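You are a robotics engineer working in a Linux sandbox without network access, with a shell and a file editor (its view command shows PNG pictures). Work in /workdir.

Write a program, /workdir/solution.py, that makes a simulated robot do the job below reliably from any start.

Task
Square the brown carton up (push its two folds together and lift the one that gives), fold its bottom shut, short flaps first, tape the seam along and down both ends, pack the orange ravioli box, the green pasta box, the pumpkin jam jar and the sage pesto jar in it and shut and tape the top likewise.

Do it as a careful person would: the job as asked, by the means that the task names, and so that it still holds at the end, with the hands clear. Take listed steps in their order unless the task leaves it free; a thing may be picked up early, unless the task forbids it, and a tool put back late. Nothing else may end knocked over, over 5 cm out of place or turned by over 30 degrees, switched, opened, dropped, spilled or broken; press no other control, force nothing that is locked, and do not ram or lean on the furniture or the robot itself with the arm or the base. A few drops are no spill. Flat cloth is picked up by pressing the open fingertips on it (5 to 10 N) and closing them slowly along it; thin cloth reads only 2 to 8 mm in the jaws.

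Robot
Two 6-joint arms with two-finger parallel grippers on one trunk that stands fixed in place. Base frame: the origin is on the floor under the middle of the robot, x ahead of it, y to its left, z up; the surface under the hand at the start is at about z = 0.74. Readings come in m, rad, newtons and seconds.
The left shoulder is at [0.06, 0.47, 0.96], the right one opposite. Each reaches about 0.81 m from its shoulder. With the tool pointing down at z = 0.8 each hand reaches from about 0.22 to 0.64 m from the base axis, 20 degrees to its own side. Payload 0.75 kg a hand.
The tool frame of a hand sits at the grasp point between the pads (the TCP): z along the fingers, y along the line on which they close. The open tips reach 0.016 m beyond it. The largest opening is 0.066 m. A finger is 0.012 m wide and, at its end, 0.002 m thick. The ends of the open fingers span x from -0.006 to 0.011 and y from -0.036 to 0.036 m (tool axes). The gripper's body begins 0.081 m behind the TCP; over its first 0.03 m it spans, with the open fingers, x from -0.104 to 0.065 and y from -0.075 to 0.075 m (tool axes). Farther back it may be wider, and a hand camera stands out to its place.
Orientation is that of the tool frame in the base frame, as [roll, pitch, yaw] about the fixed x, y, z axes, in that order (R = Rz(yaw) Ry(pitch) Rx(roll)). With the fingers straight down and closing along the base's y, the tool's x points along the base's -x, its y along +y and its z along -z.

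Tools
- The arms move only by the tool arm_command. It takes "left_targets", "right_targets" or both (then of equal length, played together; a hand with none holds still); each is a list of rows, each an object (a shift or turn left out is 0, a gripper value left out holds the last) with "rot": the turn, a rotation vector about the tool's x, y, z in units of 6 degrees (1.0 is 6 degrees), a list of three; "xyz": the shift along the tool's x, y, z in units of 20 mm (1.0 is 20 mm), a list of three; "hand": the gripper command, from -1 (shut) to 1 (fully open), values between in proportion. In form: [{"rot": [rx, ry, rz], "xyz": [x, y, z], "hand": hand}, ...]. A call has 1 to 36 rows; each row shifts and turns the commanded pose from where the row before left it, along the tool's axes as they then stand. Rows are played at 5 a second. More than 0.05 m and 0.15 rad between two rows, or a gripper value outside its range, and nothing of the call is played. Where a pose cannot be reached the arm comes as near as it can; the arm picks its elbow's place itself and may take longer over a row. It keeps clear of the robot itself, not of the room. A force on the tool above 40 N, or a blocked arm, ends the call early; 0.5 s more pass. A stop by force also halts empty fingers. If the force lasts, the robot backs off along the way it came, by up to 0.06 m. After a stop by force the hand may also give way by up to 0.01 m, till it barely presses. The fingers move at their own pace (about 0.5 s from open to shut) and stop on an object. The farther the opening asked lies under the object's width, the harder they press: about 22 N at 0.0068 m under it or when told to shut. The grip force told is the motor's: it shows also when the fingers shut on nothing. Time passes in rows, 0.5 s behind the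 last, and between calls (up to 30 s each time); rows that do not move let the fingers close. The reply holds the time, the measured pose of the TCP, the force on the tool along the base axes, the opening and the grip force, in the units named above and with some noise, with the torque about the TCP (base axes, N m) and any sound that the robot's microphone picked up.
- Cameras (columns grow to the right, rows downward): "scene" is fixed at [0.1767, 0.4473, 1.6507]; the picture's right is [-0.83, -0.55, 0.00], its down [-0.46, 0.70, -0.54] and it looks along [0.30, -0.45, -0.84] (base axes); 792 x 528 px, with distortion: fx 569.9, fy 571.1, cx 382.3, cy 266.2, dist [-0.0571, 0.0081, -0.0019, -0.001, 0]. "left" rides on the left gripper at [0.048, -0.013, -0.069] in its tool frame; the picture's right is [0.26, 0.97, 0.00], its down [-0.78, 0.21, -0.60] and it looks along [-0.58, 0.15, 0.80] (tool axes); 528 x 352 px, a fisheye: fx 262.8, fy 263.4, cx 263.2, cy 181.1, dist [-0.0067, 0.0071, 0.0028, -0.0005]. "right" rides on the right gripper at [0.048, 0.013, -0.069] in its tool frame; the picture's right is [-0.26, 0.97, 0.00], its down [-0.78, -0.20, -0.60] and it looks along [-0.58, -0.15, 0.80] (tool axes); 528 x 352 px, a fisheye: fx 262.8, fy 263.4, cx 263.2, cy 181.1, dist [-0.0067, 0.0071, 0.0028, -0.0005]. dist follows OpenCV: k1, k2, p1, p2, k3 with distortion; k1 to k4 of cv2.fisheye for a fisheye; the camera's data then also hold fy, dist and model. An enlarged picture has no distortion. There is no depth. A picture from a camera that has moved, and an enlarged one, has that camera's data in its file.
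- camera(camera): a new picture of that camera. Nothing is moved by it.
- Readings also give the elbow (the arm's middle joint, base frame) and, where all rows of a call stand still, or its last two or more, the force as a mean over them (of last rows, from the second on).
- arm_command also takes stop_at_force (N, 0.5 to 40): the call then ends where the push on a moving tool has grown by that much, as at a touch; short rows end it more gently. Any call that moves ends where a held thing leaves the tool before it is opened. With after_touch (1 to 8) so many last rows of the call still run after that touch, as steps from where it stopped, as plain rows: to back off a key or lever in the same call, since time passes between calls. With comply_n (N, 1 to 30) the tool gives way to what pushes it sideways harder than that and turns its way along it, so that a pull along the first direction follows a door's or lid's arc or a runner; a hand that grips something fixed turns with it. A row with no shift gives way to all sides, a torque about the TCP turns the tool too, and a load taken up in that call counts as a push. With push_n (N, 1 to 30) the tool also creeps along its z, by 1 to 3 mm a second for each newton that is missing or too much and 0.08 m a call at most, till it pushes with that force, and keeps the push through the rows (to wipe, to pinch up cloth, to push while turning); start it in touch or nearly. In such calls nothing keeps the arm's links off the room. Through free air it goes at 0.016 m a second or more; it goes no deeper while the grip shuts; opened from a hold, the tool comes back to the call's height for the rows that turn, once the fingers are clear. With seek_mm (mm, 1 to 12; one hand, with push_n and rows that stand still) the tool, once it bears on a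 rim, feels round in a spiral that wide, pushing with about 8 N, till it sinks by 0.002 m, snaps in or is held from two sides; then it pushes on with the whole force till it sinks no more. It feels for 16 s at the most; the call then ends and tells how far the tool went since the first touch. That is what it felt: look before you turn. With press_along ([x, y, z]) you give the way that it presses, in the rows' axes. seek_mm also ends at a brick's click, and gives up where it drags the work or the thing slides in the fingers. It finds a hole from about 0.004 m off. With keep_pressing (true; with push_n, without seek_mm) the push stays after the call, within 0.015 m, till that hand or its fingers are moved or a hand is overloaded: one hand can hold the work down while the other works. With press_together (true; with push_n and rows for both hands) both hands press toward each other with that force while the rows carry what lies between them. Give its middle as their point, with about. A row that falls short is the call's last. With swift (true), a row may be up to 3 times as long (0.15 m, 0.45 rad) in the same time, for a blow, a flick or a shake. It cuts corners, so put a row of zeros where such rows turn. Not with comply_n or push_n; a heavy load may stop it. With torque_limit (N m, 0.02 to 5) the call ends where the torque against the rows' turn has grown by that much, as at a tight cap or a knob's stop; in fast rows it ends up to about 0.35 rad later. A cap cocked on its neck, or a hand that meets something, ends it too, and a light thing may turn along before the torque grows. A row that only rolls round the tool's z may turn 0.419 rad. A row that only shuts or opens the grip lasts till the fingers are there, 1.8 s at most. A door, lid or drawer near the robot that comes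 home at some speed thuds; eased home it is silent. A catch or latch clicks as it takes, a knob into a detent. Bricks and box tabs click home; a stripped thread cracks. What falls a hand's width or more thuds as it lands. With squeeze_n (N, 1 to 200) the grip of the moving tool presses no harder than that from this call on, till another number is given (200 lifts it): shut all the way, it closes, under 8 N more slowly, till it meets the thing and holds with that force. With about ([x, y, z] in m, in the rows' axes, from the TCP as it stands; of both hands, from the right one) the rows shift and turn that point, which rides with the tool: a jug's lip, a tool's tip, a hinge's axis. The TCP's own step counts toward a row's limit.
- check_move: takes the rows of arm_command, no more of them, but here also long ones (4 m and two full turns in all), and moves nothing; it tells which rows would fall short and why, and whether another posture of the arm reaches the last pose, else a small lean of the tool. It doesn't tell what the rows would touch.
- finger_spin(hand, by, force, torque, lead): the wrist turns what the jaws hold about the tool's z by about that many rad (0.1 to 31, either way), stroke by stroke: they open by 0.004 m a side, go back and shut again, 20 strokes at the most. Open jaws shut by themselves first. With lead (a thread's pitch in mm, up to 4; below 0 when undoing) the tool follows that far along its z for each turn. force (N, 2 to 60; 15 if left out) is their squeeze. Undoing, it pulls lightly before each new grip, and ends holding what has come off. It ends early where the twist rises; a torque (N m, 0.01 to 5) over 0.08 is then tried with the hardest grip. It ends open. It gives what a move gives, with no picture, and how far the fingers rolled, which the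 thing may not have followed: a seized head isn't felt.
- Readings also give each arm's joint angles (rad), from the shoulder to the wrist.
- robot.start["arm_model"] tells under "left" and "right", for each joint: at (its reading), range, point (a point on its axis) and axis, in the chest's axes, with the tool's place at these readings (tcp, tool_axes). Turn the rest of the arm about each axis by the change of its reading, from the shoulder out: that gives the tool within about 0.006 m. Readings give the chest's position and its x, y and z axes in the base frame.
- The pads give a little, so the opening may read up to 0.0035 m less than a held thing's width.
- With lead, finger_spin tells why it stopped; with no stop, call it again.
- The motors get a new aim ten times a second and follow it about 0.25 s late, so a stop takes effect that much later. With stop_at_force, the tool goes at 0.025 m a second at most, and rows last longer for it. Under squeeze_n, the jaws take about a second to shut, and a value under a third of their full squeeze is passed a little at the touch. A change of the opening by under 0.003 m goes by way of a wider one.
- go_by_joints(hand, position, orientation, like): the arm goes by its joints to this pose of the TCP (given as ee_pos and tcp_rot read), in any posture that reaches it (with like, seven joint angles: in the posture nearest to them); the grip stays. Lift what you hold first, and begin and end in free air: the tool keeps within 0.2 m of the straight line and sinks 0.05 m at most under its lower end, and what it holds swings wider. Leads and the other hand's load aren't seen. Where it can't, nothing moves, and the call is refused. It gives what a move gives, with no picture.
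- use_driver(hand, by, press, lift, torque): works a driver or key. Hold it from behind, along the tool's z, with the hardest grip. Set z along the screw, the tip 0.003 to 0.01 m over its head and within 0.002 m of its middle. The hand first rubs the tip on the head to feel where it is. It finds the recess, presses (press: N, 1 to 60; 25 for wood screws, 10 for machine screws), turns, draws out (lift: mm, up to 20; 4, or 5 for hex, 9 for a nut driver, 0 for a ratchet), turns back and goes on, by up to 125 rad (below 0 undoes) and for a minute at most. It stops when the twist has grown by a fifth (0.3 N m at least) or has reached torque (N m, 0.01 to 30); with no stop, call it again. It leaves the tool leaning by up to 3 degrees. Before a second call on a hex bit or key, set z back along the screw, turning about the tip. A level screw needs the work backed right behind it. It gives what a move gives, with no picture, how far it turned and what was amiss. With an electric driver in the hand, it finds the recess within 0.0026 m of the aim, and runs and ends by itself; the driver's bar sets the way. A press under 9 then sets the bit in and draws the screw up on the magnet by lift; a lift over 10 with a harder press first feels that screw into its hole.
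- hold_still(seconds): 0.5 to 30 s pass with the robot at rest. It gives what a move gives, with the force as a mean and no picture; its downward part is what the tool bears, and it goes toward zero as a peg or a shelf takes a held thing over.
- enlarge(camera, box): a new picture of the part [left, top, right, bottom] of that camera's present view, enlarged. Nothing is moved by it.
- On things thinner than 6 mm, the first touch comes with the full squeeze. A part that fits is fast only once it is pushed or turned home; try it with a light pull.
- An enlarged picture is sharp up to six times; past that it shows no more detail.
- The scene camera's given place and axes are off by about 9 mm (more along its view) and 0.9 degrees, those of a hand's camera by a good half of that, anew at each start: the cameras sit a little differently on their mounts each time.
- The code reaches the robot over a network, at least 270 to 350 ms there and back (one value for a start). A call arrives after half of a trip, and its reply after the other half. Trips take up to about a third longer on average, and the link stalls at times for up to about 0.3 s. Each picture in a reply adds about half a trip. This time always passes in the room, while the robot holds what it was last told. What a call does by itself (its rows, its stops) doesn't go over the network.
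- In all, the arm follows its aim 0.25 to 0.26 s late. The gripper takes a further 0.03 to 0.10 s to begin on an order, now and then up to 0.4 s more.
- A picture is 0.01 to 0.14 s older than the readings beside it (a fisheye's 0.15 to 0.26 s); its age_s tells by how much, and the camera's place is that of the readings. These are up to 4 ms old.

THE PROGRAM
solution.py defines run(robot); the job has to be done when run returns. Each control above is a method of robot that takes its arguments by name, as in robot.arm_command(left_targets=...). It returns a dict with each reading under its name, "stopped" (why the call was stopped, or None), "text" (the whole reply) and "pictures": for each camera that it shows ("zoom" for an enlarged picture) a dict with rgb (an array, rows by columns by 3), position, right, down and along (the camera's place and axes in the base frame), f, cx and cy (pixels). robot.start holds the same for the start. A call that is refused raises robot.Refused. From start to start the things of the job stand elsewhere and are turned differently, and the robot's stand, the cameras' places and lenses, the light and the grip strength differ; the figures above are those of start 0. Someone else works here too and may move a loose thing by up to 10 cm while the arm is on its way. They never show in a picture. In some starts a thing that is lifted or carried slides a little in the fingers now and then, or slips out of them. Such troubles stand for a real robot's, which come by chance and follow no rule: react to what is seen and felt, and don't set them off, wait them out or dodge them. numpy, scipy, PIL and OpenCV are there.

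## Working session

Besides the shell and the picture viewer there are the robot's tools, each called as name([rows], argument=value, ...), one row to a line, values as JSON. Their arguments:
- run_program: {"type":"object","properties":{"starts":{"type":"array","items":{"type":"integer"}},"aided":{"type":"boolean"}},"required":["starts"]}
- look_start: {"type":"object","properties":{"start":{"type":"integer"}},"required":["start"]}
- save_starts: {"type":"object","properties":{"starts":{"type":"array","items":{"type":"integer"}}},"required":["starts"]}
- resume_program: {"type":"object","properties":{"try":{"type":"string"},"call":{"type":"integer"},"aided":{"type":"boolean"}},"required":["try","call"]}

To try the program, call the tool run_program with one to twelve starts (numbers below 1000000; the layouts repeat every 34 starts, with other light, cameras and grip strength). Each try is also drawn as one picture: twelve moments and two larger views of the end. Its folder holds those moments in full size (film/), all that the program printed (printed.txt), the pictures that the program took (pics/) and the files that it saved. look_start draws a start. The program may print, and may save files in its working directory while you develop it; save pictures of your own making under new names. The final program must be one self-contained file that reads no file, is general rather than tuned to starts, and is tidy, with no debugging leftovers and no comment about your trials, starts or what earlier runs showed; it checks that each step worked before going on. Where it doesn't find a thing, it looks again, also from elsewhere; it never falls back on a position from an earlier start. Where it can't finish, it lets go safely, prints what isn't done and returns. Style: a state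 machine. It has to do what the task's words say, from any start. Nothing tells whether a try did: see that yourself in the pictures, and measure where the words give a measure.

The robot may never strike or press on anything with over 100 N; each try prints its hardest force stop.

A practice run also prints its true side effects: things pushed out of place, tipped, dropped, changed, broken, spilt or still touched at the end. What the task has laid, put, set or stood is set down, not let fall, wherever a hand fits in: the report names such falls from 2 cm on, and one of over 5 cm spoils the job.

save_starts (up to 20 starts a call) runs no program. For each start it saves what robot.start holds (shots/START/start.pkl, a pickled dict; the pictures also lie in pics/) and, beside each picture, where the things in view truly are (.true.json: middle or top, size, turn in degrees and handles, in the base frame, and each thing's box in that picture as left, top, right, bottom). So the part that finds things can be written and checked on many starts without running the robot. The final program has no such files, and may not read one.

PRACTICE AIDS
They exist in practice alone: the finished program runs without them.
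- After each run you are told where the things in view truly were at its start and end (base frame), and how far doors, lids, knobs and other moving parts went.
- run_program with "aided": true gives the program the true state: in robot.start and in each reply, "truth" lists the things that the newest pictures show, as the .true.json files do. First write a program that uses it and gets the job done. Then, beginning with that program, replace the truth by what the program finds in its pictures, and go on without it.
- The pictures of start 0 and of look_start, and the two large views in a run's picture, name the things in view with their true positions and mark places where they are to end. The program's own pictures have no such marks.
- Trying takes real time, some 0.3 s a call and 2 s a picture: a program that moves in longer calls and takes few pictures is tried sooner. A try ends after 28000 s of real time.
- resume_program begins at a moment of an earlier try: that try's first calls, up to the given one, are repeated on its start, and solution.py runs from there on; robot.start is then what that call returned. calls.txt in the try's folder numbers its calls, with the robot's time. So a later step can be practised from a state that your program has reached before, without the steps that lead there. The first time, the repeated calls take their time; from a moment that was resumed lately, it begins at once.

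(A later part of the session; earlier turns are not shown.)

```bash
cd /workdir; sed -n 1,330p src/d_job.py
```

```text
# ----------------------------------------------------------------------------------------- the job

ROLLER = 0.012
WORK_YAW = 48                               # the carton's heading while it is shut and taped
PINCH = HEIGHT / 2 + FLAP - 0.022           # from the carton's middle to where a flap is pinched
PIVOT = 0.026                               # from the middle of an end wall toward the top, where it balances
WALL = HALF + ROLLER                        # from the carton's middle to the roller on an end wall
GUN_ROLLER = np.array([0.1415, -0.0505, 0])
BERTHS = {"orange ravioli box": (-0.004, 0.066, 22), "green pasta box": (-0.004, -0.066, 22),     # across, along, lean
          "pumpkin jam jar": (0.03, 0, 0), "sage pesto jar": (-0.035, 0, 0)}


class Job:
    """The state machine. Each state is a method that returns the name of the next one."""

    def __init__(self, robot):
        self.rig = Rig(robot)
        self.left, self.right = self.rig.arms
        self.eyes = Eyes(self.rig)
        self.state = "survey"
        self.box = None
        self.tries = {}
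        self.packed = []

    def step(self):
        self.state = getattr(self, self.state)()

    def park(self):
        self.rig.rise(CLEAR)
        self.rig.enter([resting(arm) for arm in self.rig.arms])

    def find_carton(self):
        self.box = self.eyes.carton(self.box)
        return self.box

    def work_place(self):
        return Place(at_height(self.spot, self.box.stance), WORK_YAW)

    def retry(self, what, limit):
        self.tries[what] = self.tries.get(what, 0) + 1
        if self.tries[what] > limit:
            raise Trouble(f"no success with: {what}")

    # Squaring the carton up

    def survey(self):
        self.box = Carton(Place([0.4, -0.2, 0], 0), LYING, 2)
        self.find_carton()
        self.board, self.gun = self.eyes.board_and_gun()
        self.edge = self.eyes.table_edge(self.box)
        self.spot = choose_spot(self.box, self.board, self.edge)
        return "draw_near"

    def draw_near(self):
        """Slide the flat carton to where both hands reach its folds with ease."""
        rig, flat = self.rig, self.box
        goal = choose_flat_place(rig, flat, self.board, self.edge)
        self.note("goal", goal.middle - flat.middle, goal.yaw - flat.yaw)
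        if not flat.near(goal, 0.005, 1):
            above = on_flat(flat, 0.02)
            rig.enter(raised(above, 0.92), above, on_flat(goal, 0))
            rig.reach(above, pace=0.025)
            rig.bear(on_flat(flat, 0), 9)
            ups = [arm.point[2] - aim.point[2] for arm, aim in zip(rig.arms, on_flat(flat, 0))]
            rig.insist(lambda s: [aim.moved(Z * up, -6 * Z) for aim, up in zip(on_flat(flat.toward(goal, s), 0), ups)],
                       2, 0.01, learn=0)
            rig.go(on_flat(goal, 0.03), learn=1.0)
            self.box = flat.at(goal)
            self.find_carton()
        return "square_up"

    def square_up(self):
        """The left hand is the stop; the right one pushes its fold toward it, and both bend the corners far over."""
        rig, box = self.rig, self.box
        self.retry("squaring up", 4)
        fold = at_height(box.point(0, (LENGTH + WIDTH * cos(box.corner)) / 2), TABLE)
        left, right = on_folds(fold, box.v, box.corner, 0, 0)
        beside = Aim(fold + 0.013 * box.v + 0.014 * Z, left.axes, opening=0.04), right.moved(-0.014 * box.v)
        beside = raised(beside, TABLE + 0.014)
        rig.enter(raised(beside, 0.92), beside)
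        rig.reach(lifted(beside, 0.025), pace=0.025)
        self.eyes.glance()
        rig.reach(beside)
        if box.corner < 12:
            fold, angle = self.crack(beside)
        else:
            rig.bear((beside[0].moved(-0.012 * Z), None), 8.5)
            fold, angle = self.left.point, box.corner
        if angle is None or not self.crease(fold, angle):
            rig.go([arm.aim.moved(0.03 * arm.side * box.v + 0.01 * Z) for arm in rig.arms], pace=SLOW)
        self.find_carton()
        return "stand_up" if self.box.corner > 60 else "square_up" if self.box.corner > 12 else "draw_near"

    def crack(self, beside):
        """Push the flat carton's folds together and lift the right one; the left fold, and the angle it gave by."""
        rig, v = self.rig, self.box.v
        if not rig.bear(lifted(beside, -0.012), 8.5):
            return None, None
        left, right = (Aim(arm.point, aim.axes) for arm, aim in zip(rig.arms, beside))
        floor = right.point[2]
        rig.go((left.moved(NONE, -5 * Z), right.moved(0.006 * Z)), pace=SLOW)
        rig.reach((None, right.moved(0.0038 * Z)), within=0.002)
        right = right.moved(v * ((left.point - right.point) @ v - 0.378) + 0.0038 * Z)
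        for _ in range(3):
            rig.go((None, right.moved(-0.008 * v)), pace=SLOW, learn=0.7)
            rig.go((None, right.moved(NONE, 5 * v)), pace=SLOW, learn=0.7)
            self.note("planted", self.right.point[2] - floor, (self.left.point - self.right.point) @ v)
            if abs(self.right.point[2] - floor - 0.004) < 0.002:
                break
        rig.go((left.moved(NONE, -9 * v - 6 * Z), right.moved(NONE, 14 * v)), pace=SLOW)
        push = np.clip(14 + 0.9 * (21 + self.right.force @ v), 10, 26)
        rig.go((None, right.moved(NONE, push * v)), pace=SLOW)
        self.note("span", push, self.left.point - left.point, self.right.point - right.point, self.left.force, self.right.force)
        span = (self.left.point - self.right.point) @ v
        right = right.moved(v * ((self.right.point - right.point) @ v))

        def lifting(height, more, leans=(0, 0)):
            point = right.point + Z * height + v * (span - np.sqrt(span ** 2 - height ** 2))
            return (Aim(left.point, turn(self.box.u, leans[0]) @ left.axes, -(9 + 0.6 * more) * v - 6 * Z),
                    Aim(point, turn(self.box.u, leans[1]) @ right.axes, (push + more) * unit(left.point - point)))
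        for more in (0, 5, 9):
            rocking = [lifting(0.025, more, leans) for leans in ((0, 0), (5, -7), (5, 7), (-3, -7), (-3, 7)) if more]
            if not rig.go(*rocking, *[lifting(height, more) for height in (0.03, 0.06, 0.095)], pace=0.004):
                break
            given = span - norm(self.left.point - self.right.point)
            self.note("given", given, self.right.point[2] - floor, self.left.force, self.right.force)
            if given > 0.009 and self.left.point[2] < left.point[2] + 0.006:
                return at_height(self.left.point, left.point[2] + 0.001), 40
        rig.go(*[(left, lifting(*step)[1]) for step in ((0.05, -8), (0.005, -10), (0.005, -push - 10))], pace=SLOW)
        return None, None

    def crease(self, fold, angle):
        """Bend the corners far past square and keep them there, so that they spring back to about square."""
        rig, v = self.rig, self.box.v

        def opening(s):
            now = mix(angle, 138, s)
            return on_folds(fold, v, now, 53 * ramp(now, 50, 138), 3)
        if not (rig.go(opening(0), pace=SLOW) and rig.follow(lambda s: opening(0.55 * s), 0.012)
                and rig.insist(lambda s: opening(0.55 + 0.45 * s), 2, 0.012, learn=0.5)):
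            return False
        self.note("deep", norm(self.left.point - self.right.point))
        rig.wait(100)
        rig.insist(lambda s: on_folds(fold, v, mix(138, 101, s), mix(53, 12, s), 2 * (1 - s)), 2, 0.01, learn=0.7)
        rig.go((self.left.aim.moved(0.018 * v - 0.004 * Z), None), pace=0.004)
        rig.go((self.left.aim.moved(0.02 * v + 0.03 * Z), self.right.aim.moved(-0.03 * v)), pace=SLOW)
        rig.go((self.left.aim.moved(0.02 * v + 0.04 * Z), self.right.aim.moved(-0.02 * v + 0.04 * Z)), learn=1.0)
        self.box = Carton(Place(fold - v * (HALF + 0.02), self.box.yaw), LYING, 78)
        return True

    def stand_up(self):
        """Lift the carton by its upper bottom flap, and stand it on its top flaps."""
        rig = self.rig
        box, goal = self.box, Place(at_height(self.spot - 0.03 * Y, ON_FLAPS), 15)
        top = WIDTH * sin(box.corner) + CARD
        grasp = Place(at_height(box.point(-PINCH, -WIDTH / 2 * cos(box.corner)), TABLE + top), box.yaw)
        end = Place(goal.point(WIDTH / 2, 0, PINCH), goal.yaw)

        def swung(s, slant):
            tilt = mix(15, 95, s)
            height = max(top + 0.018, 0.231 * sin(min(tilt - 6, 58)) + top * cos(min(tilt - 6, 58)) + 0.006 * s)
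            place = Place(at_height(mix(grasp.middle, end.middle, s), TABLE + height), mix(box.yaw, end.yaw, ramp(s, 0.5, 1)))
            return by_flap(place, tilt, slant)
        slant = max(range(0, 31, 6), key=lambda slant: self.right.room([swung(s, slant)[1] for s in np.linspace(0, 1, 9)]))
        before = by_flap(Place(grasp.point(-0.045, 0, 0.012), box.yaw), 15, slant, OPEN)
        rig.enter(lifted(before, 0.1), before, *samples(lambda s: swung(s, slant)))
        rig.reach(before, pace=0.025)
        rig.reach(by_flap(Place(grasp.point(up=0.004), box.yaw), 15, slant, OPEN))
        self.note("astride", slant)
        rig.go(by_flap(Place(grasp.point(0.003, 0, 0.018), box.yaw), 15, slant, 0.0), pace=0.003)
        self.pinch()
        rig.follow(lambda s: swung(0.5 * s, slant), learn=0.7)
        self.note("half", self.right.opening)
        rig.follow(lambda s: swung(0.5 + 0.5 * s, slant), learn=0.7)
        self.note("swung", self.right.opening)
        rig.go(lifted(by_flap(end, 93, slant), 0.012), pace=0.01, learn=0.7)
        self.set_down(by_flap(end, 90, slant))
        self.box = Carton(goal, ON_FLAPS, box.corner)
        return "true_up"

    def true_up(self):
        """Hold the far flap and push the near wall along, a little past square, for the corners spring back."""
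        rig = self.rig
        box = self.find_carton()
        if box.corner > 87:
            return "line_up"
        self.retry("square", 3)
        far = Place(box.point(WIDTH / 2 * sin(box.corner), -WIDTH / 2 * cos(box.corner)), box.yaw)
        grasp = by_flap(Place(far.point(0, -0.04, PINCH), far.yaw), 90, 0, OPEN)[1]
        beside = on_near_corner(far, box.corner, 0.03)[0]
        rig.enter((beside.moved(0.14 * Z + 0.02 * far.v), grasp.moved(0.07 * Z)), (beside, grasp))
        rig.reach((beside, grasp.moved(0.04 * Z)), (beside, grasp), pace=0.025)
        self.pinch()
        rig.insist(lambda s: on_near_corner(far, mix(box.corner - 10, 101, s)), 2, SLOW)
        self.note("pushed")
        rig.go(on_near_corner(far, 80, 0.02), pace=SLOW)
        self.note("left off")
        rig.grip(self.right, 0.04)
        self.box = Carton(Place(far.point(-WIDTH / 2), far.yaw), ON_FLAPS, 94)
        return "true_up"

    def pinch(self):
        self.rig.grip(self.right, 0.0, 3)
        self.note("pinched", self.right.opening)

    def set_down(self, pair):
        self.rig.go(lifted(pair, -0.003), pace=SLOW)
        self.note("down")
        self.rig.grip(self.right, 0.04)
        self.rig.rise(CLEAR)

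    def shift(self, goal):
        """Move the standing carton to a goal by its near flap, unless it stands there."""
        rig = self.rig
        box = self.find_carton()
        if box.near(goal, 0.015, 6):
            return
        grasp, end = (by_flap(Place(place.point(-WIDTH / 2, 0, PINCH), place.yaw), 90, 0) for place in (box, goal))
        rig.enter((None, grasp[1].moved(0.07 * Z).opened(OPEN)), end)
        rig.reach(lifted(grasp, 0.04), grasp)
        self.pinch()
        rig.go(lifted(grasp, 0.018), lifted(end, 0.018), pace=0.01, learn=1.0)
        self.set_down(end)
        self.box = box.at(goal)
        self.find_carton()

    def line_up(self):
        self.shift(self.work_place())
        return "fold_short_flaps"

    # Shutting one end

    def fold_short_flaps(self):
        rig, box = self.rig, self.box
        deepest = 140
        wide = on_short_flaps(box, 0, 0.028)
        rig.enter(raised(wide), wide, *samples(lambda s: on_short_flaps(box, deepest * s, 0), 36))
        rig.reach(wide, pace=0.025)
        rig.insist(lambda s: on_short_flaps(box, 70 * ramp(s, 0.2, 1), mix(0.028, 0.004, ramp(s, 0, 0.3))), 2, 0.008)
        self.note("squared")
        if not rig.insist(lambda s: on_short_flaps(box, mix(70, deepest, s), 0.004), 3, 0.009):
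            self.note("jam")
            raise Trouble("short flaps jam")
        self.note("bent")
        rig.wait(10)
        rig.follow(lambda s: on_short_flaps(box, mix(deepest, 92, s), 0.004 + 0.02 * s * s), 0.012, learn=1.0)
        box.flaps[2:] = 80
        return "fold_long_flaps"

    def fold_long_flaps(self):
        """The short flaps spring up and would jam the far one, so the right hand holds them down meanwhile."""
        rig = self.rig
        self.retry("long flaps", 8)
        box = self.find_carton()
        if box.flaps[1] > 28:
            return "fold_near_flap"
        if box.flaps[2:].min() < 68:
            self.retry("short flaps", 2)
            return "fold_short_flaps"
        far = min(0, box.flaps[1])
        start = outside(on_far_flap, box, far)[0], between_short_flaps(box, 0.035, 0.03)
        rig.enter(raised(start), start, (on_far_flap(box, 90, 0)[0], start[1]))
        rig.reach(start, pace=0.025)
        rig.go((None, between_short_flaps(box, -0.006, 0.03)), pace=SLOW, learn=1.0)
        for up, opening, learn in ((-0.023, 0.053, 0.8), (-0.024, 0.056, 0.8), (-0.024, OPEN, 0.5)):
            rig.go((None, between_short_flaps(box, up, opening)), pace=0.004, learn=learn)
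            self.note("held", self.right.opening, self.right.force, self.right.point - self.right.aim.point)
        self.fold(lambda angle, off: on_far_flap(box, angle, off), far)
        rig.bear(on_far_flap(box, 90, 0.004), 10)
        self.note("far", self.left.point - on_far_flap(box, 90, 0.004)[0].point)
        rig.grip(self.right, 0.03)
        rig.go((None, between_short_flaps(box, 0.11, 0.03)), learn=1.0)
        rig.follow(lambda s: on_far_flap(box, mix(90, 35, s), 0.004 + 0.02 * s * s), 0.012, learn=1.0)
        box.flaps[1:] = 50, 87, 87
        return "fold_long_flaps"

    def fold(self, pair, angle):
        """Shut a long flap that stands at an angle, with the hands at pair(angle, distance from the flap)."""
        def path(s):
            now = mix(angle - 15, 90, s)
            return pair(now, mix(0.018, 0.004, ramp(now, angle, max(35, angle + 10))))
        if not (self.rig.go(path(0), pace=0.009) and self.rig.insist(path, 6, 0.009)):
            raise Trouble("a long flap jams")

    def fold_near_flap(self):
        """The left hand keeps the light carton from sliding away."""
        rig, box = self.rig, self.box
        near = min(0, box.flaps[0])
        start = at_far_wall(box, 0.015), outside(on_near_flap, box, near)[1]
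        rig.enter(raised(start), start, (start[0], on_near_flap(box, 90, 0)[1]))
        rig.reach(start, pace=0.025)
        self.fold(lambda angle, off: (at_far_wall(box, 0, 5 * ramp(angle, near, 25) * ramp(angle, 80, 40)),
                                      on_near_flap(box, angle, off)[1]), near)
        rig.bear(on_near_flap(box, 90, 0.004), 11)
        self.note("near", self.right.point - on_near_flap(box, 90, 0.004)[1].point)
        return "hold_flaps"

    def hold_flaps(self):
        """The left hand takes over both long flaps, so that the right one is free for the tape gun."""
        rig, box = self.rig, self.box
        above = astride_seam(box, 25, 0.015)
        rig.reach((at_far_wall(box, 0.012), None), (at_far_wall(box, 0.012).moved(0.1 * Z), None), lifted(above, 0.025), above)
        self.note("above")
        rig.insist(lambda s: astride_seam(box, mix(25, 90, s), mix(0.015, 0.007, ramp(s, 0, 0.3))), 3, SLOW)
        rig.bear(astride_seam(box, 90, 0.007), 14)
        rig.go((None, self.right.aim.moved(0.04 * Z)), pace=0.01, learn=1.0)
        box.flaps[:] = 90
        self.box = self.eyes.carton(box, [self.right])
        if self.box.flaps[:2].min() < 78:
            raise Trouble("the long flaps are not shut")
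        return "fetch_gun"

    def fetch_gun(self):
        rig, right = self.rig, self.right
        gun = self.eyes.gun(self.gun)
        grip = on_gun(right, gun)
        rig.swing((None, right.solve(grip.moved(0.16 * Z), ROLLED_OVER)), (None, grip.opening))
        rig.reach((None, grip.moved(0.07 * Z)), pace=0.025)
        self.eyes.snap("right")
        rig.reach((None, grip))
        rig.grip(right, 0.0, 5)
        rig.go((None, grip.moved(0.26 * Z).opened(None)), learn=1.0)
        self.eyes.snap("right")
        self.note("gun up", right.opening)
        return "tape_start"

    def at_seam(self, along, up, rake):
        """The right hand's aim for a station of the roller. The gun sags in the jaws as it is raked."""
```

```bash
cd /workdir; sed -n 331,660p src/d_job.py
```

```text
        return self.hold.aim(self.box, along, up, rake).moved(self.box.v * 0.006 * ramp(rake, -20, 18) + Z * 0.013 * ramp(rake, 18, 55))

    def dabs(self, stations, normal, stand_off):
        """Press the roller on one face at each station till tape is heard to come off the roll; how often it did."""
        rig, reached, count = self.rig, stand_off - 0.004, 0
        most = 0.014 if normal[2] else 0.012
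        for station in stations:
            aim = self.at_seam(*station)
            heard = rig.sounds.count("rip")
            rig.reach((None, aim.moved(normal * stand_off)), within=0.005)
            for off in np.arange(min(reached + 0.002, stand_off - 0.004), -most, -0.003):
                if rig.sounds.count("rip") > heard:
                    break
                rig.go((None, aim.moved(normal * max(off, 0), normal * 800 * min(off, 0))), pace=SLOW)
            stuck = rig.sounds.count("rip") > heard
            self.note(str([round(x * 1000) if abs(x) < 1 else round(x) for x in station]) + f" {int(stuck)}{'SNAP' * rig.sounds.count('snap')}", off)
            if stuck:
                count, reached = count + 1, off + 0.003
            stand_off = min(stand_off, max(reached, 0) + 0.016)
            rig.go((None, aim.moved(normal * stand_off)), pace=0.01)
        return count

    def tape_start(self):
        rig, box = self.rig, self.box
        self.hold = self.eyes.gun_in_hand()
        self.right.work_at(self.hold.roller)
        rig.enter(*[(None, self.at_seam(*station)) for station in (
            (-WALL - 0.04, 0.07, 0), (-WALL, -0.05, -38), (0, 0, 18), (WALL, 0, 55))])
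        rig.reach((None, self.at_seam(-0.07, 0.045, 10)))
        self.eyes.snap("left")
        self.hold = self.eyes.gun_in_hand()
        self.right.work_at(self.hold.roller)
        rig.travel((None, self.at_seam(-WALL - 0.03, 0.035, -20)))
        self.eyes.snap("left")
        rig.sounds = ""
        if not self.dabs([(-WALL, up, -38) for up in (-0.048, -0.028, -0.008)], -box.v, 0.028):
            raise Trouble("no tape sticks to the first end wall")
        rig.travel((None, self.at_seam(-WALL - 0.012, 0.03, -15)), (None, self.at_seam(-0.1, 0.033, 15)))
        self.eyes.snap("left")
        if self.dabs([(along, ROLLER, 18) for along in (-0.098, -0.072, -0.046, -0.02)], Z, 0.02) < 3:
            raise Trouble("no tape sticks to the flaps")
        self.eyes.snap("left")
        return "hold_beside"

    def hold_beside(self):
        rig, box = self.rig, self.box
        rig.go((self.left.aim.moved(0.05 * Z), None), pace=0.012, learn=1.0)
        rig.reach(beside_seam(box, 0.05), beside_seam(box, 0.015))
        rig.bear(beside_seam(box, 0.004), 16)
        return "tape_end"

    def tape_end(self):
        rig = self.rig
        self.dabs([(along, ROLLER, 18) for along in (0.014, 0.048, 0.076, 0.096, 0.112)], Z, 0.018)
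        self.eyes.snap("left")
        rig.travel((None, self.at_seam(WALL + 0.028, 0.025, 50)))
        self.dabs([(WALL, up, 55) for up in (-0.004, -0.026, -0.048)], self.box.v, 0.028)
        return "cut"

    def cut(self):
        self.rig.travel(*[(None, self.at_seam(*station)) for station in (
            (WALL + 0.03, -0.04, 52), (WALL + 0.035, 0.03, 35), (WALL + 0.035, 0.11, 20))])
        self.note("cut")
        return "return_gun"

    def return_gun(self):
        """The gun hangs nose down in the jaws, and swings level as the nose comes to bear on the table."""
        rig, right, grip = self.rig, self.right, on_gun(self.right, self.gun)
        rig.go((self.left.aim.moved(0.05 * Z), None), pace=0.012, learn=1.0)
        rig.rise(CLEAR, [self.left])
        rig.enter((resting(self.left), None))
        rig.rise(CLEAR - 0.03, [right])
        right.work_at(TIP)
        rig.swing((None, right.solve(grip.moved(0.33 * Z), ROLLED_OVER)))
        self.note("over")
        rig.reach((None, grip.moved(0.17 * Z + 0.05 * self.gun.u).opened(None)))
        rig.go((None, grip.moved(0.1 * Z + 0.025 * self.gun.u).opened(None)), pace=0.01)
        self.note("nose")
        rig.go((None, grip.moved(0.04 * Z + 0.004 * self.gun.u).opened(None)), (None, grip.opened(None)), pace=0.01)
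        self.note("laid")
        rig.grip(right, 0.05)
        rig.go((None, grip.moved(0.08 * Z)), learn=1.0)
        self.eyes.gun(self.gun)
        self.find_carton()
        return "turn_over" if self.box.stance == ON_FLAPS else None

    def slide(self, goal):
        """Take the carton between both hands, and bring it to a goal."""
        rig = self.rig
        box = self.find_carton()
        if box.near(goal, 0.012, 5):
            return
        wide = on_ends(box, 0.03)
        rig.enter(raised(wide), wide, *samples(lambda s: on_ends(box.toward(goal, s))))
        rig.reach(wide, on_ends(box, 0.018), pace=0.025)
        rig.go(on_ends(box), on_ends(box, -0.003, 10), pace=SLOW)
        gap = (self.left.point - self.right.point) @ box.v / 2 - HALF - 0.004
        self.note("clamped", gap)

        def carried(s):
            place = box.toward(goal, ramp(s, 0.1, 0.9))
            return on_ends(Place(place.point(up=0.012 * min(ramp(s, 0, 0.1), 1 - ramp(s, 0.9, 1))), place.yaw), gap, 10)
        if not rig.insist(carried, 3, 0.01, learn=0.6):
            raise Trouble("sliding stopped")
        self.note("slid")
        rig.go(on_ends(goal, gap), on_ends(goal, gap + 0.025), pace=SLOW, learn=1.0)
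        self.box = box.at(goal)
        self.find_carton()

    def turn_over(self):
        """Take the carton between two fingertips, and roll both hands half a turn."""
        rig = self.rig
        goal = choose_packing_place(self.gun, self.board, self.edge)
        self.slide(Place(at_height(goal.middle, ON_FLAPS), goal.yaw))
        box = self.box
        first, last = Place(box.point(up=-PIVOT), box.yaw), Place(goal.point(up=PIVOT - 0.002), goal.yaw)

        def rolled(s, gap, force=SQUEEZE):
            place, high = first.toward(last, ramp(s, 0.15, 0.85)), min(ramp(s, 0, 0.15), 1 - ramp(s, 0.85, 1))
            return on_pivots(Place(at_height(place.middle, mix(place.middle[2], 0.91, high)), place.yaw),
                             180 * ramp(s, 0.1, 0.87), gap, force)
        wide = rolled(0, 0.03, 0)
        self.park()
        rig.enter(raised(rolled(0, 0.07, 0), 0.9), wide, *samples(lambda s: rolled(s, 0), 24))
        rig.reach(wide, rolled(0, 0.018, 0), pace=0.025)
        rig.go(rolled(0, 0, 0), rolled(0, -0.003), pace=SLOW)
        gap = (self.left.point - self.right.point) @ box.v / 2 - HALF - 0.001
        self.note("clamped", gap, self.left.force, self.right.force)
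        for part in range(4):
            if not rig.follow(lambda s: rolled((part + s) / 4, gap), 0.012, learn=0.6):
                raise Trouble("turning stopped")
            self.note("rolled", norm(self.left.point - self.right.point))
        rig.go(rolled(1, gap, 0), rolled(1, gap + 0.025, 0), pace=SLOW, learn=1.0)
        self.box = Carton(goal, UPRIGHT)
        return "spread_flaps"

    def spread_flaps(self):
        """The hand is wider than the carton, so the long flaps are bent out of its way."""
        rig = self.rig
        box = self.find_carton()
        inside = in_long_flaps(box, 0, 0.022)
        rig.enter(raised(inside), inside, *samples(lambda s: in_long_flaps(box, 95 * s, 0)))
        rig.reach(lifted(inside, 0.04), inside, pace=0.025)
        rig.insist(lambda s: in_long_flaps(box, 100 * ramp(s, 0.1, 1), mix(0.022, 0.002, ramp(s, 0, 0.2))), 4, 0.009)
        self.note("spread")
        rig.wait(4)
        rig.follow(lambda s: in_long_flaps(box, mix(100, 50, s), 0.002 + 0.02 * s * s), 0.012, learn=1.0)
        box.flaps[:] = -55, -55, 0, 0
        return "next_good"

    # Packing

    def next_good(self):
        waiting = [name for name in BERTHS if name not in self.packed]
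        if not waiting:
            self.slide(self.work_place())
            return "fold_short_flaps"
        self.find_carton()
        self.goods = self.eyes.goods(waiting, self.board)
        self.good = self.goods[waiting[0]]
        self.retry(waiting[0], 7)
        return "pack" if packing_grasp(self.right, self.good, self.box)[0] < 0.03 else "bring_near"

    def pick(self, arm, choose):
        """Grip the good that is due, looking at it on the way down; the grasp, or None if it was missed."""
        rig, grasp = self.rig, choose(self.good)
        rig.enter(rig.only(arm, raised([grasp.moved(-0.1 * grasp.axes[:, 2])], 0.99)[0]), rig.only(arm, grasp))
        for back in (0.1, 0.045):
            rig.reach(rig.only(arm, grasp.moved(-back * grasp.axes[:, 2])), pace=0.025)
            self.good = self.eyes.good(self.good, arm)
            grasp = choose(self.good)
        rig.reach(rig.only(arm, grasp.moved(-0.03 * grasp.axes[:, 2])), within=0.002)
        rig.go(rig.only(arm, grasp), pace=SLOW)
        rig.grip(arm, 0.0, 5)
        self.note("gripped", arm.opening)
        if abs(arm.opening - self.good.size[1]) > 0.007:
            rig.grip(arm, OPEN)
            return None
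        return grasp.opened(None)

    def bring_near(self):
        """The left hand sets the good down where the right one gets at it."""
        rig, left = self.rig, self.left
        grasp = self.pick(left, lambda good: fetching_grasp(left, good, self.box)[1])
        if grasp:
            others = [good for name, good in self.goods.items() if name != self.good.name]
            goal, release = choose_relay(rig, self.good, grasp, others, self.box, self.board, self.edge)
            self.note("relay", goal.middle, goal.yaw)
            if rig.go((grasp.moved(0.075 * Z), None), (release.moved(0.08 * Z), None), learn=1.0):
                rig.reach((release.moved(0.02 * Z), None))
                rig.go((release.moved(-0.002 * Z), None), pace=0.004)
            rig.grip(left, OPEN)
            rig.go((left.aim.moved(-0.05 * left.aim.axes[:, 2]), None), learn=1.0)
        return "next_good"

    def pack(self):
        rig, right = self.rig, self.right
        grasp = self.pick(right, lambda good: packing_grasp(right, good, self.box)[1])
        if not grasp:
            return "next_good"
        berth = in_carton(self.box, self.good, *BERTHS[self.good.name])
        entry = berth.moved(-self.box.v * self.box.local(berth.point - 0.09 * berth.axes[:, 2])[1])
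        above = raised([entry], 0.99)[0]
        if rig.go((None, raised([grasp], 0.99)[0]), learn=1.0) and rig.swing((None, right.solve(above, right.planned))):
            rig.reach((None, above.moved(-0.03 * Z)))
            self.eyes.snap("right")
            rig.go((None, entry.moved(0.015 * Z)), (None, berth.moved(0.008 * Z)), (None, berth), pace=0.01)
            self.note("in")
            self.packed.append(self.good.name)
        rig.grip(right, OPEN)
        rig.go((None, berth.moved(-0.04 * berth.axes[:, 2])), (None, entry.moved(0.07 * Z)), pace=0.01, learn=1.0)
        self.note("out")
        return "next_good"


def outline(place, half_u, half_v):
    return np.array([place.point(a * half_u, b * half_v) for a, b in ((1, 1), (-1, 1), (-1, -1), (1, -1))])


def gap_between(one, other):
    """Width of the widest strip along a side that parts two rectangles; below zero where they overlap."""
    normals = [unit(level(corners[0] - corners[k])) for corners in (one, other) for k in (1, 3)]
    return max(max((one @ n).min() - (other @ n).max(), (other @ n).min() - (one @ n).max()) for n in normals)


def choose_spot(flat, board, edge):
    """Where to work on the standing carton: off the board, on the table, and in reach of both hands."""
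    def cost(spot):
        gap = gap_between(outline(Place(spot, WORK_YAW), WIDTH / 2 + CARD, HALF), outline(board, 0.1, 0.15))
        return (norm(spot - [np.clip(flat.middle[0] + 0.03, 0.35, 0.385), -0.13, TABLE]) + 10 * max(0, 0.02 - gap)
                + 5 * max(0, edge + 0.085 - spot[0]) + 3 * max(0, norm(spot[:2] - [0.06, 0.47]) - 0.7))
    return min((np.array([x, y, TABLE]) for x in np.arange(0.335, 0.42, 0.01) for y in np.arange(-0.2, -0.1, 0.01)),
               key=cost)


def choose_flat_place(rig, flat, board, edge):
    """The nearest place for the flat carton at which both hands get at its folds, and it can rise past the robot."""
    def cost(place):
        corners = outline(place, 0.126, 0.185)
        gap = gap_between(corners, outline(board, 0.1, 0.15))
        room = gap_between(outline(Place(place.point(0, 0.185), place.yaw), 0.02, 0.02), outline(board, 0.1, 0.15))
        left = rig.left.stretch(Aim(at_height(place.point(0, 0.2), TABLE), leaning(place.v, 19)))
        right = rig.right.stretch(Aim(at_height(place.point(0, -0.2), TABLE), leaning(-place.v, 15)))
        return (norm(place.middle - flat.middle) + 0.002 * abs(place.yaw - flat.yaw) + 5 * max(0, left - 0.545)
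                + 2 * max(0, 0.3 - right) + 0.015 * max(0, place.yaw - 18) + 6 * max(0, 0.02 - gap, 0.015 - room)
                + 3 * max(0, edge + 0.07 - place.middle[0]) + 6 * max(0, 0.19 - corners[:, 0].min()))
    others = [Place(flat.middle + [x, y, 0], flat.yaw + yaw) for x in np.arange(-0.09, 0.061, 0.015)
              for y in np.arange(-0.03, 0.121, 0.015) for yaw in range(-24, 31, 6)]
    best = min(others, key=cost)
    return best if cost(best) < cost(flat) - 0.04 else flat


def choose_packing_place(gun, board, edge):
    """Where to fill the carton: square to both hands, and far enough right to leave room beside it."""
    def cost(place):
        carton = outline(place, WIDTH / 2 + CARD, HALF)
        return (norm(level(place.middle - [0.385, -0.215, 0])) + 5 * max(0, edge + 0.075 - place.middle[0])
                + 10 * max(0, 0.035 - gap_between(carton, outline(gun, 0.154, 0.063)))
                + 10 * max(0, 0.03 - gap_between(carton, outline(board, 0.1, 0.15))))
    return min((Place([x, y, UPRIGHT], 8) for x in np.arange(0.365, 0.43, 0.01) for y in np.arange(-0.235, -0.12, 0.01)),
               key=cost)


def crowding(aim, box):
    """How far a hand comes into the room that the open carton needs."""
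    points = box.local(hand_corners(aim))
    across = WIDTH / 2 + 0.02 + FLAP * (points[:, 2] > 0)
    inside = np.minimum(across - np.abs(points[:, 0]), HALF + 0.02 - np.abs(points[:, 1]))
    return max(0, inside.max())


def grip_sides(arm, good):
    """The level directions to which the hand's camera may point when it grips a good."""
    if good.round:
        return [turn(Z, yaw) @ unit(level(arm.shoulder - good.middle)) for yaw in (0, 30, -30)]
    return [good.u, -good.u]


def packing_grasp(arm, good, box):
    """What speaks against the right hand's taking a good as it stands, and the best grasp."""
    def cost(aim):
        roll = abs(arm.postures(aim)[0][5])
        return 10 * max(0, arm.stretch(aim) - 0.59) + 2 * crowding(aim, box) + 0.003 * roll + max(0, roll - 2.6)
    best = min((on_good(good, side, PACKING_LEAN) for side in grip_sides(arm, good)), key=cost)
    return cost(best), best


def fetching_grasp(arm, good, box):
    """What speaks against a hand's fetching a good, and its grasp: as upright as its reach and the carton allow."""
    def cost(option):
        side, lean, sideways = option
        aim = on_good(good, *option)
        return (max(0, arm.stretch(aim) - 0.575) + 2 * crowding(aim, box) + 0.00005 * lean + 0.0003 * abs(sideways)
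                + 0.00004 * sideways ** 2 - 0.002 * side @ unit(arm.shoulder - good.middle))
    best = min(((side, lean, sideways) for side in grip_sides(arm, good) for lean in range(0, 41, 5)
                for sideways in range(-28, 29, 4)), key=cost)
    return cost(best), on_good(good, *best)


def choose_relay(rig, good, grasp, others, box, board, edge):
    """A free place for a good that both hands reach, and the left hand's aim for setting it down there."""
    def option(x, y, spin):
        on_board = np.all(np.abs(board.local([x, y, 0])[:2]) < [0.1, 0.15])
        goal = Good(good.name, [x, y, TABLE + BOARD * on_board + good.size[2] / 2], good.yaw + spin)
        return goal, Aim(goal.middle + turn(Z, spin) @ (grasp.point - good.middle), turn(Z, spin) @ grasp.axes)

    def cost(candidate):
        goal, release = candidate
        corners = outline(goal, *good.size[:2] / 2)
        clear_of_rim = max(gap_between(corners, outline(board, 0.1, 0.15)),
                           ([0.1, 0.15] - np.abs(board.local(corners)[:, :2])).min())
        nearest = min([gap_between(corners, outline(other, *other.size[:2] / 2)) for other in others] + [1])
        return (3 * max(0, rig.right.stretch(on_good(goal, -Y, 0)) - 0.565) + packing_grasp(rig.right, goal, box)[0]
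                + 4 * max(0, rig.left.stretch(release) - 0.575) + 4 * crowding(release, box)
                + 0.8 * max(0, 0.012 - clear_of_rim) + 6 * max(0, 0.035 - nearest)
                + 6 * max(0, edge + 0.04 - goal.middle[0]) + 0.05 * abs(goal.middle[0] - 0.36)
                + 0.02 * max(0, abs(rig.left.postures(release)[0][5]) - 1.2))
    return min((option(x, y, spin) for x in np.arange(0.28, 0.43, 0.02) for y in np.arange(-0.03, 0.11, 0.02)
                for spin in range(-90, 91, 30)), key=cost)
```

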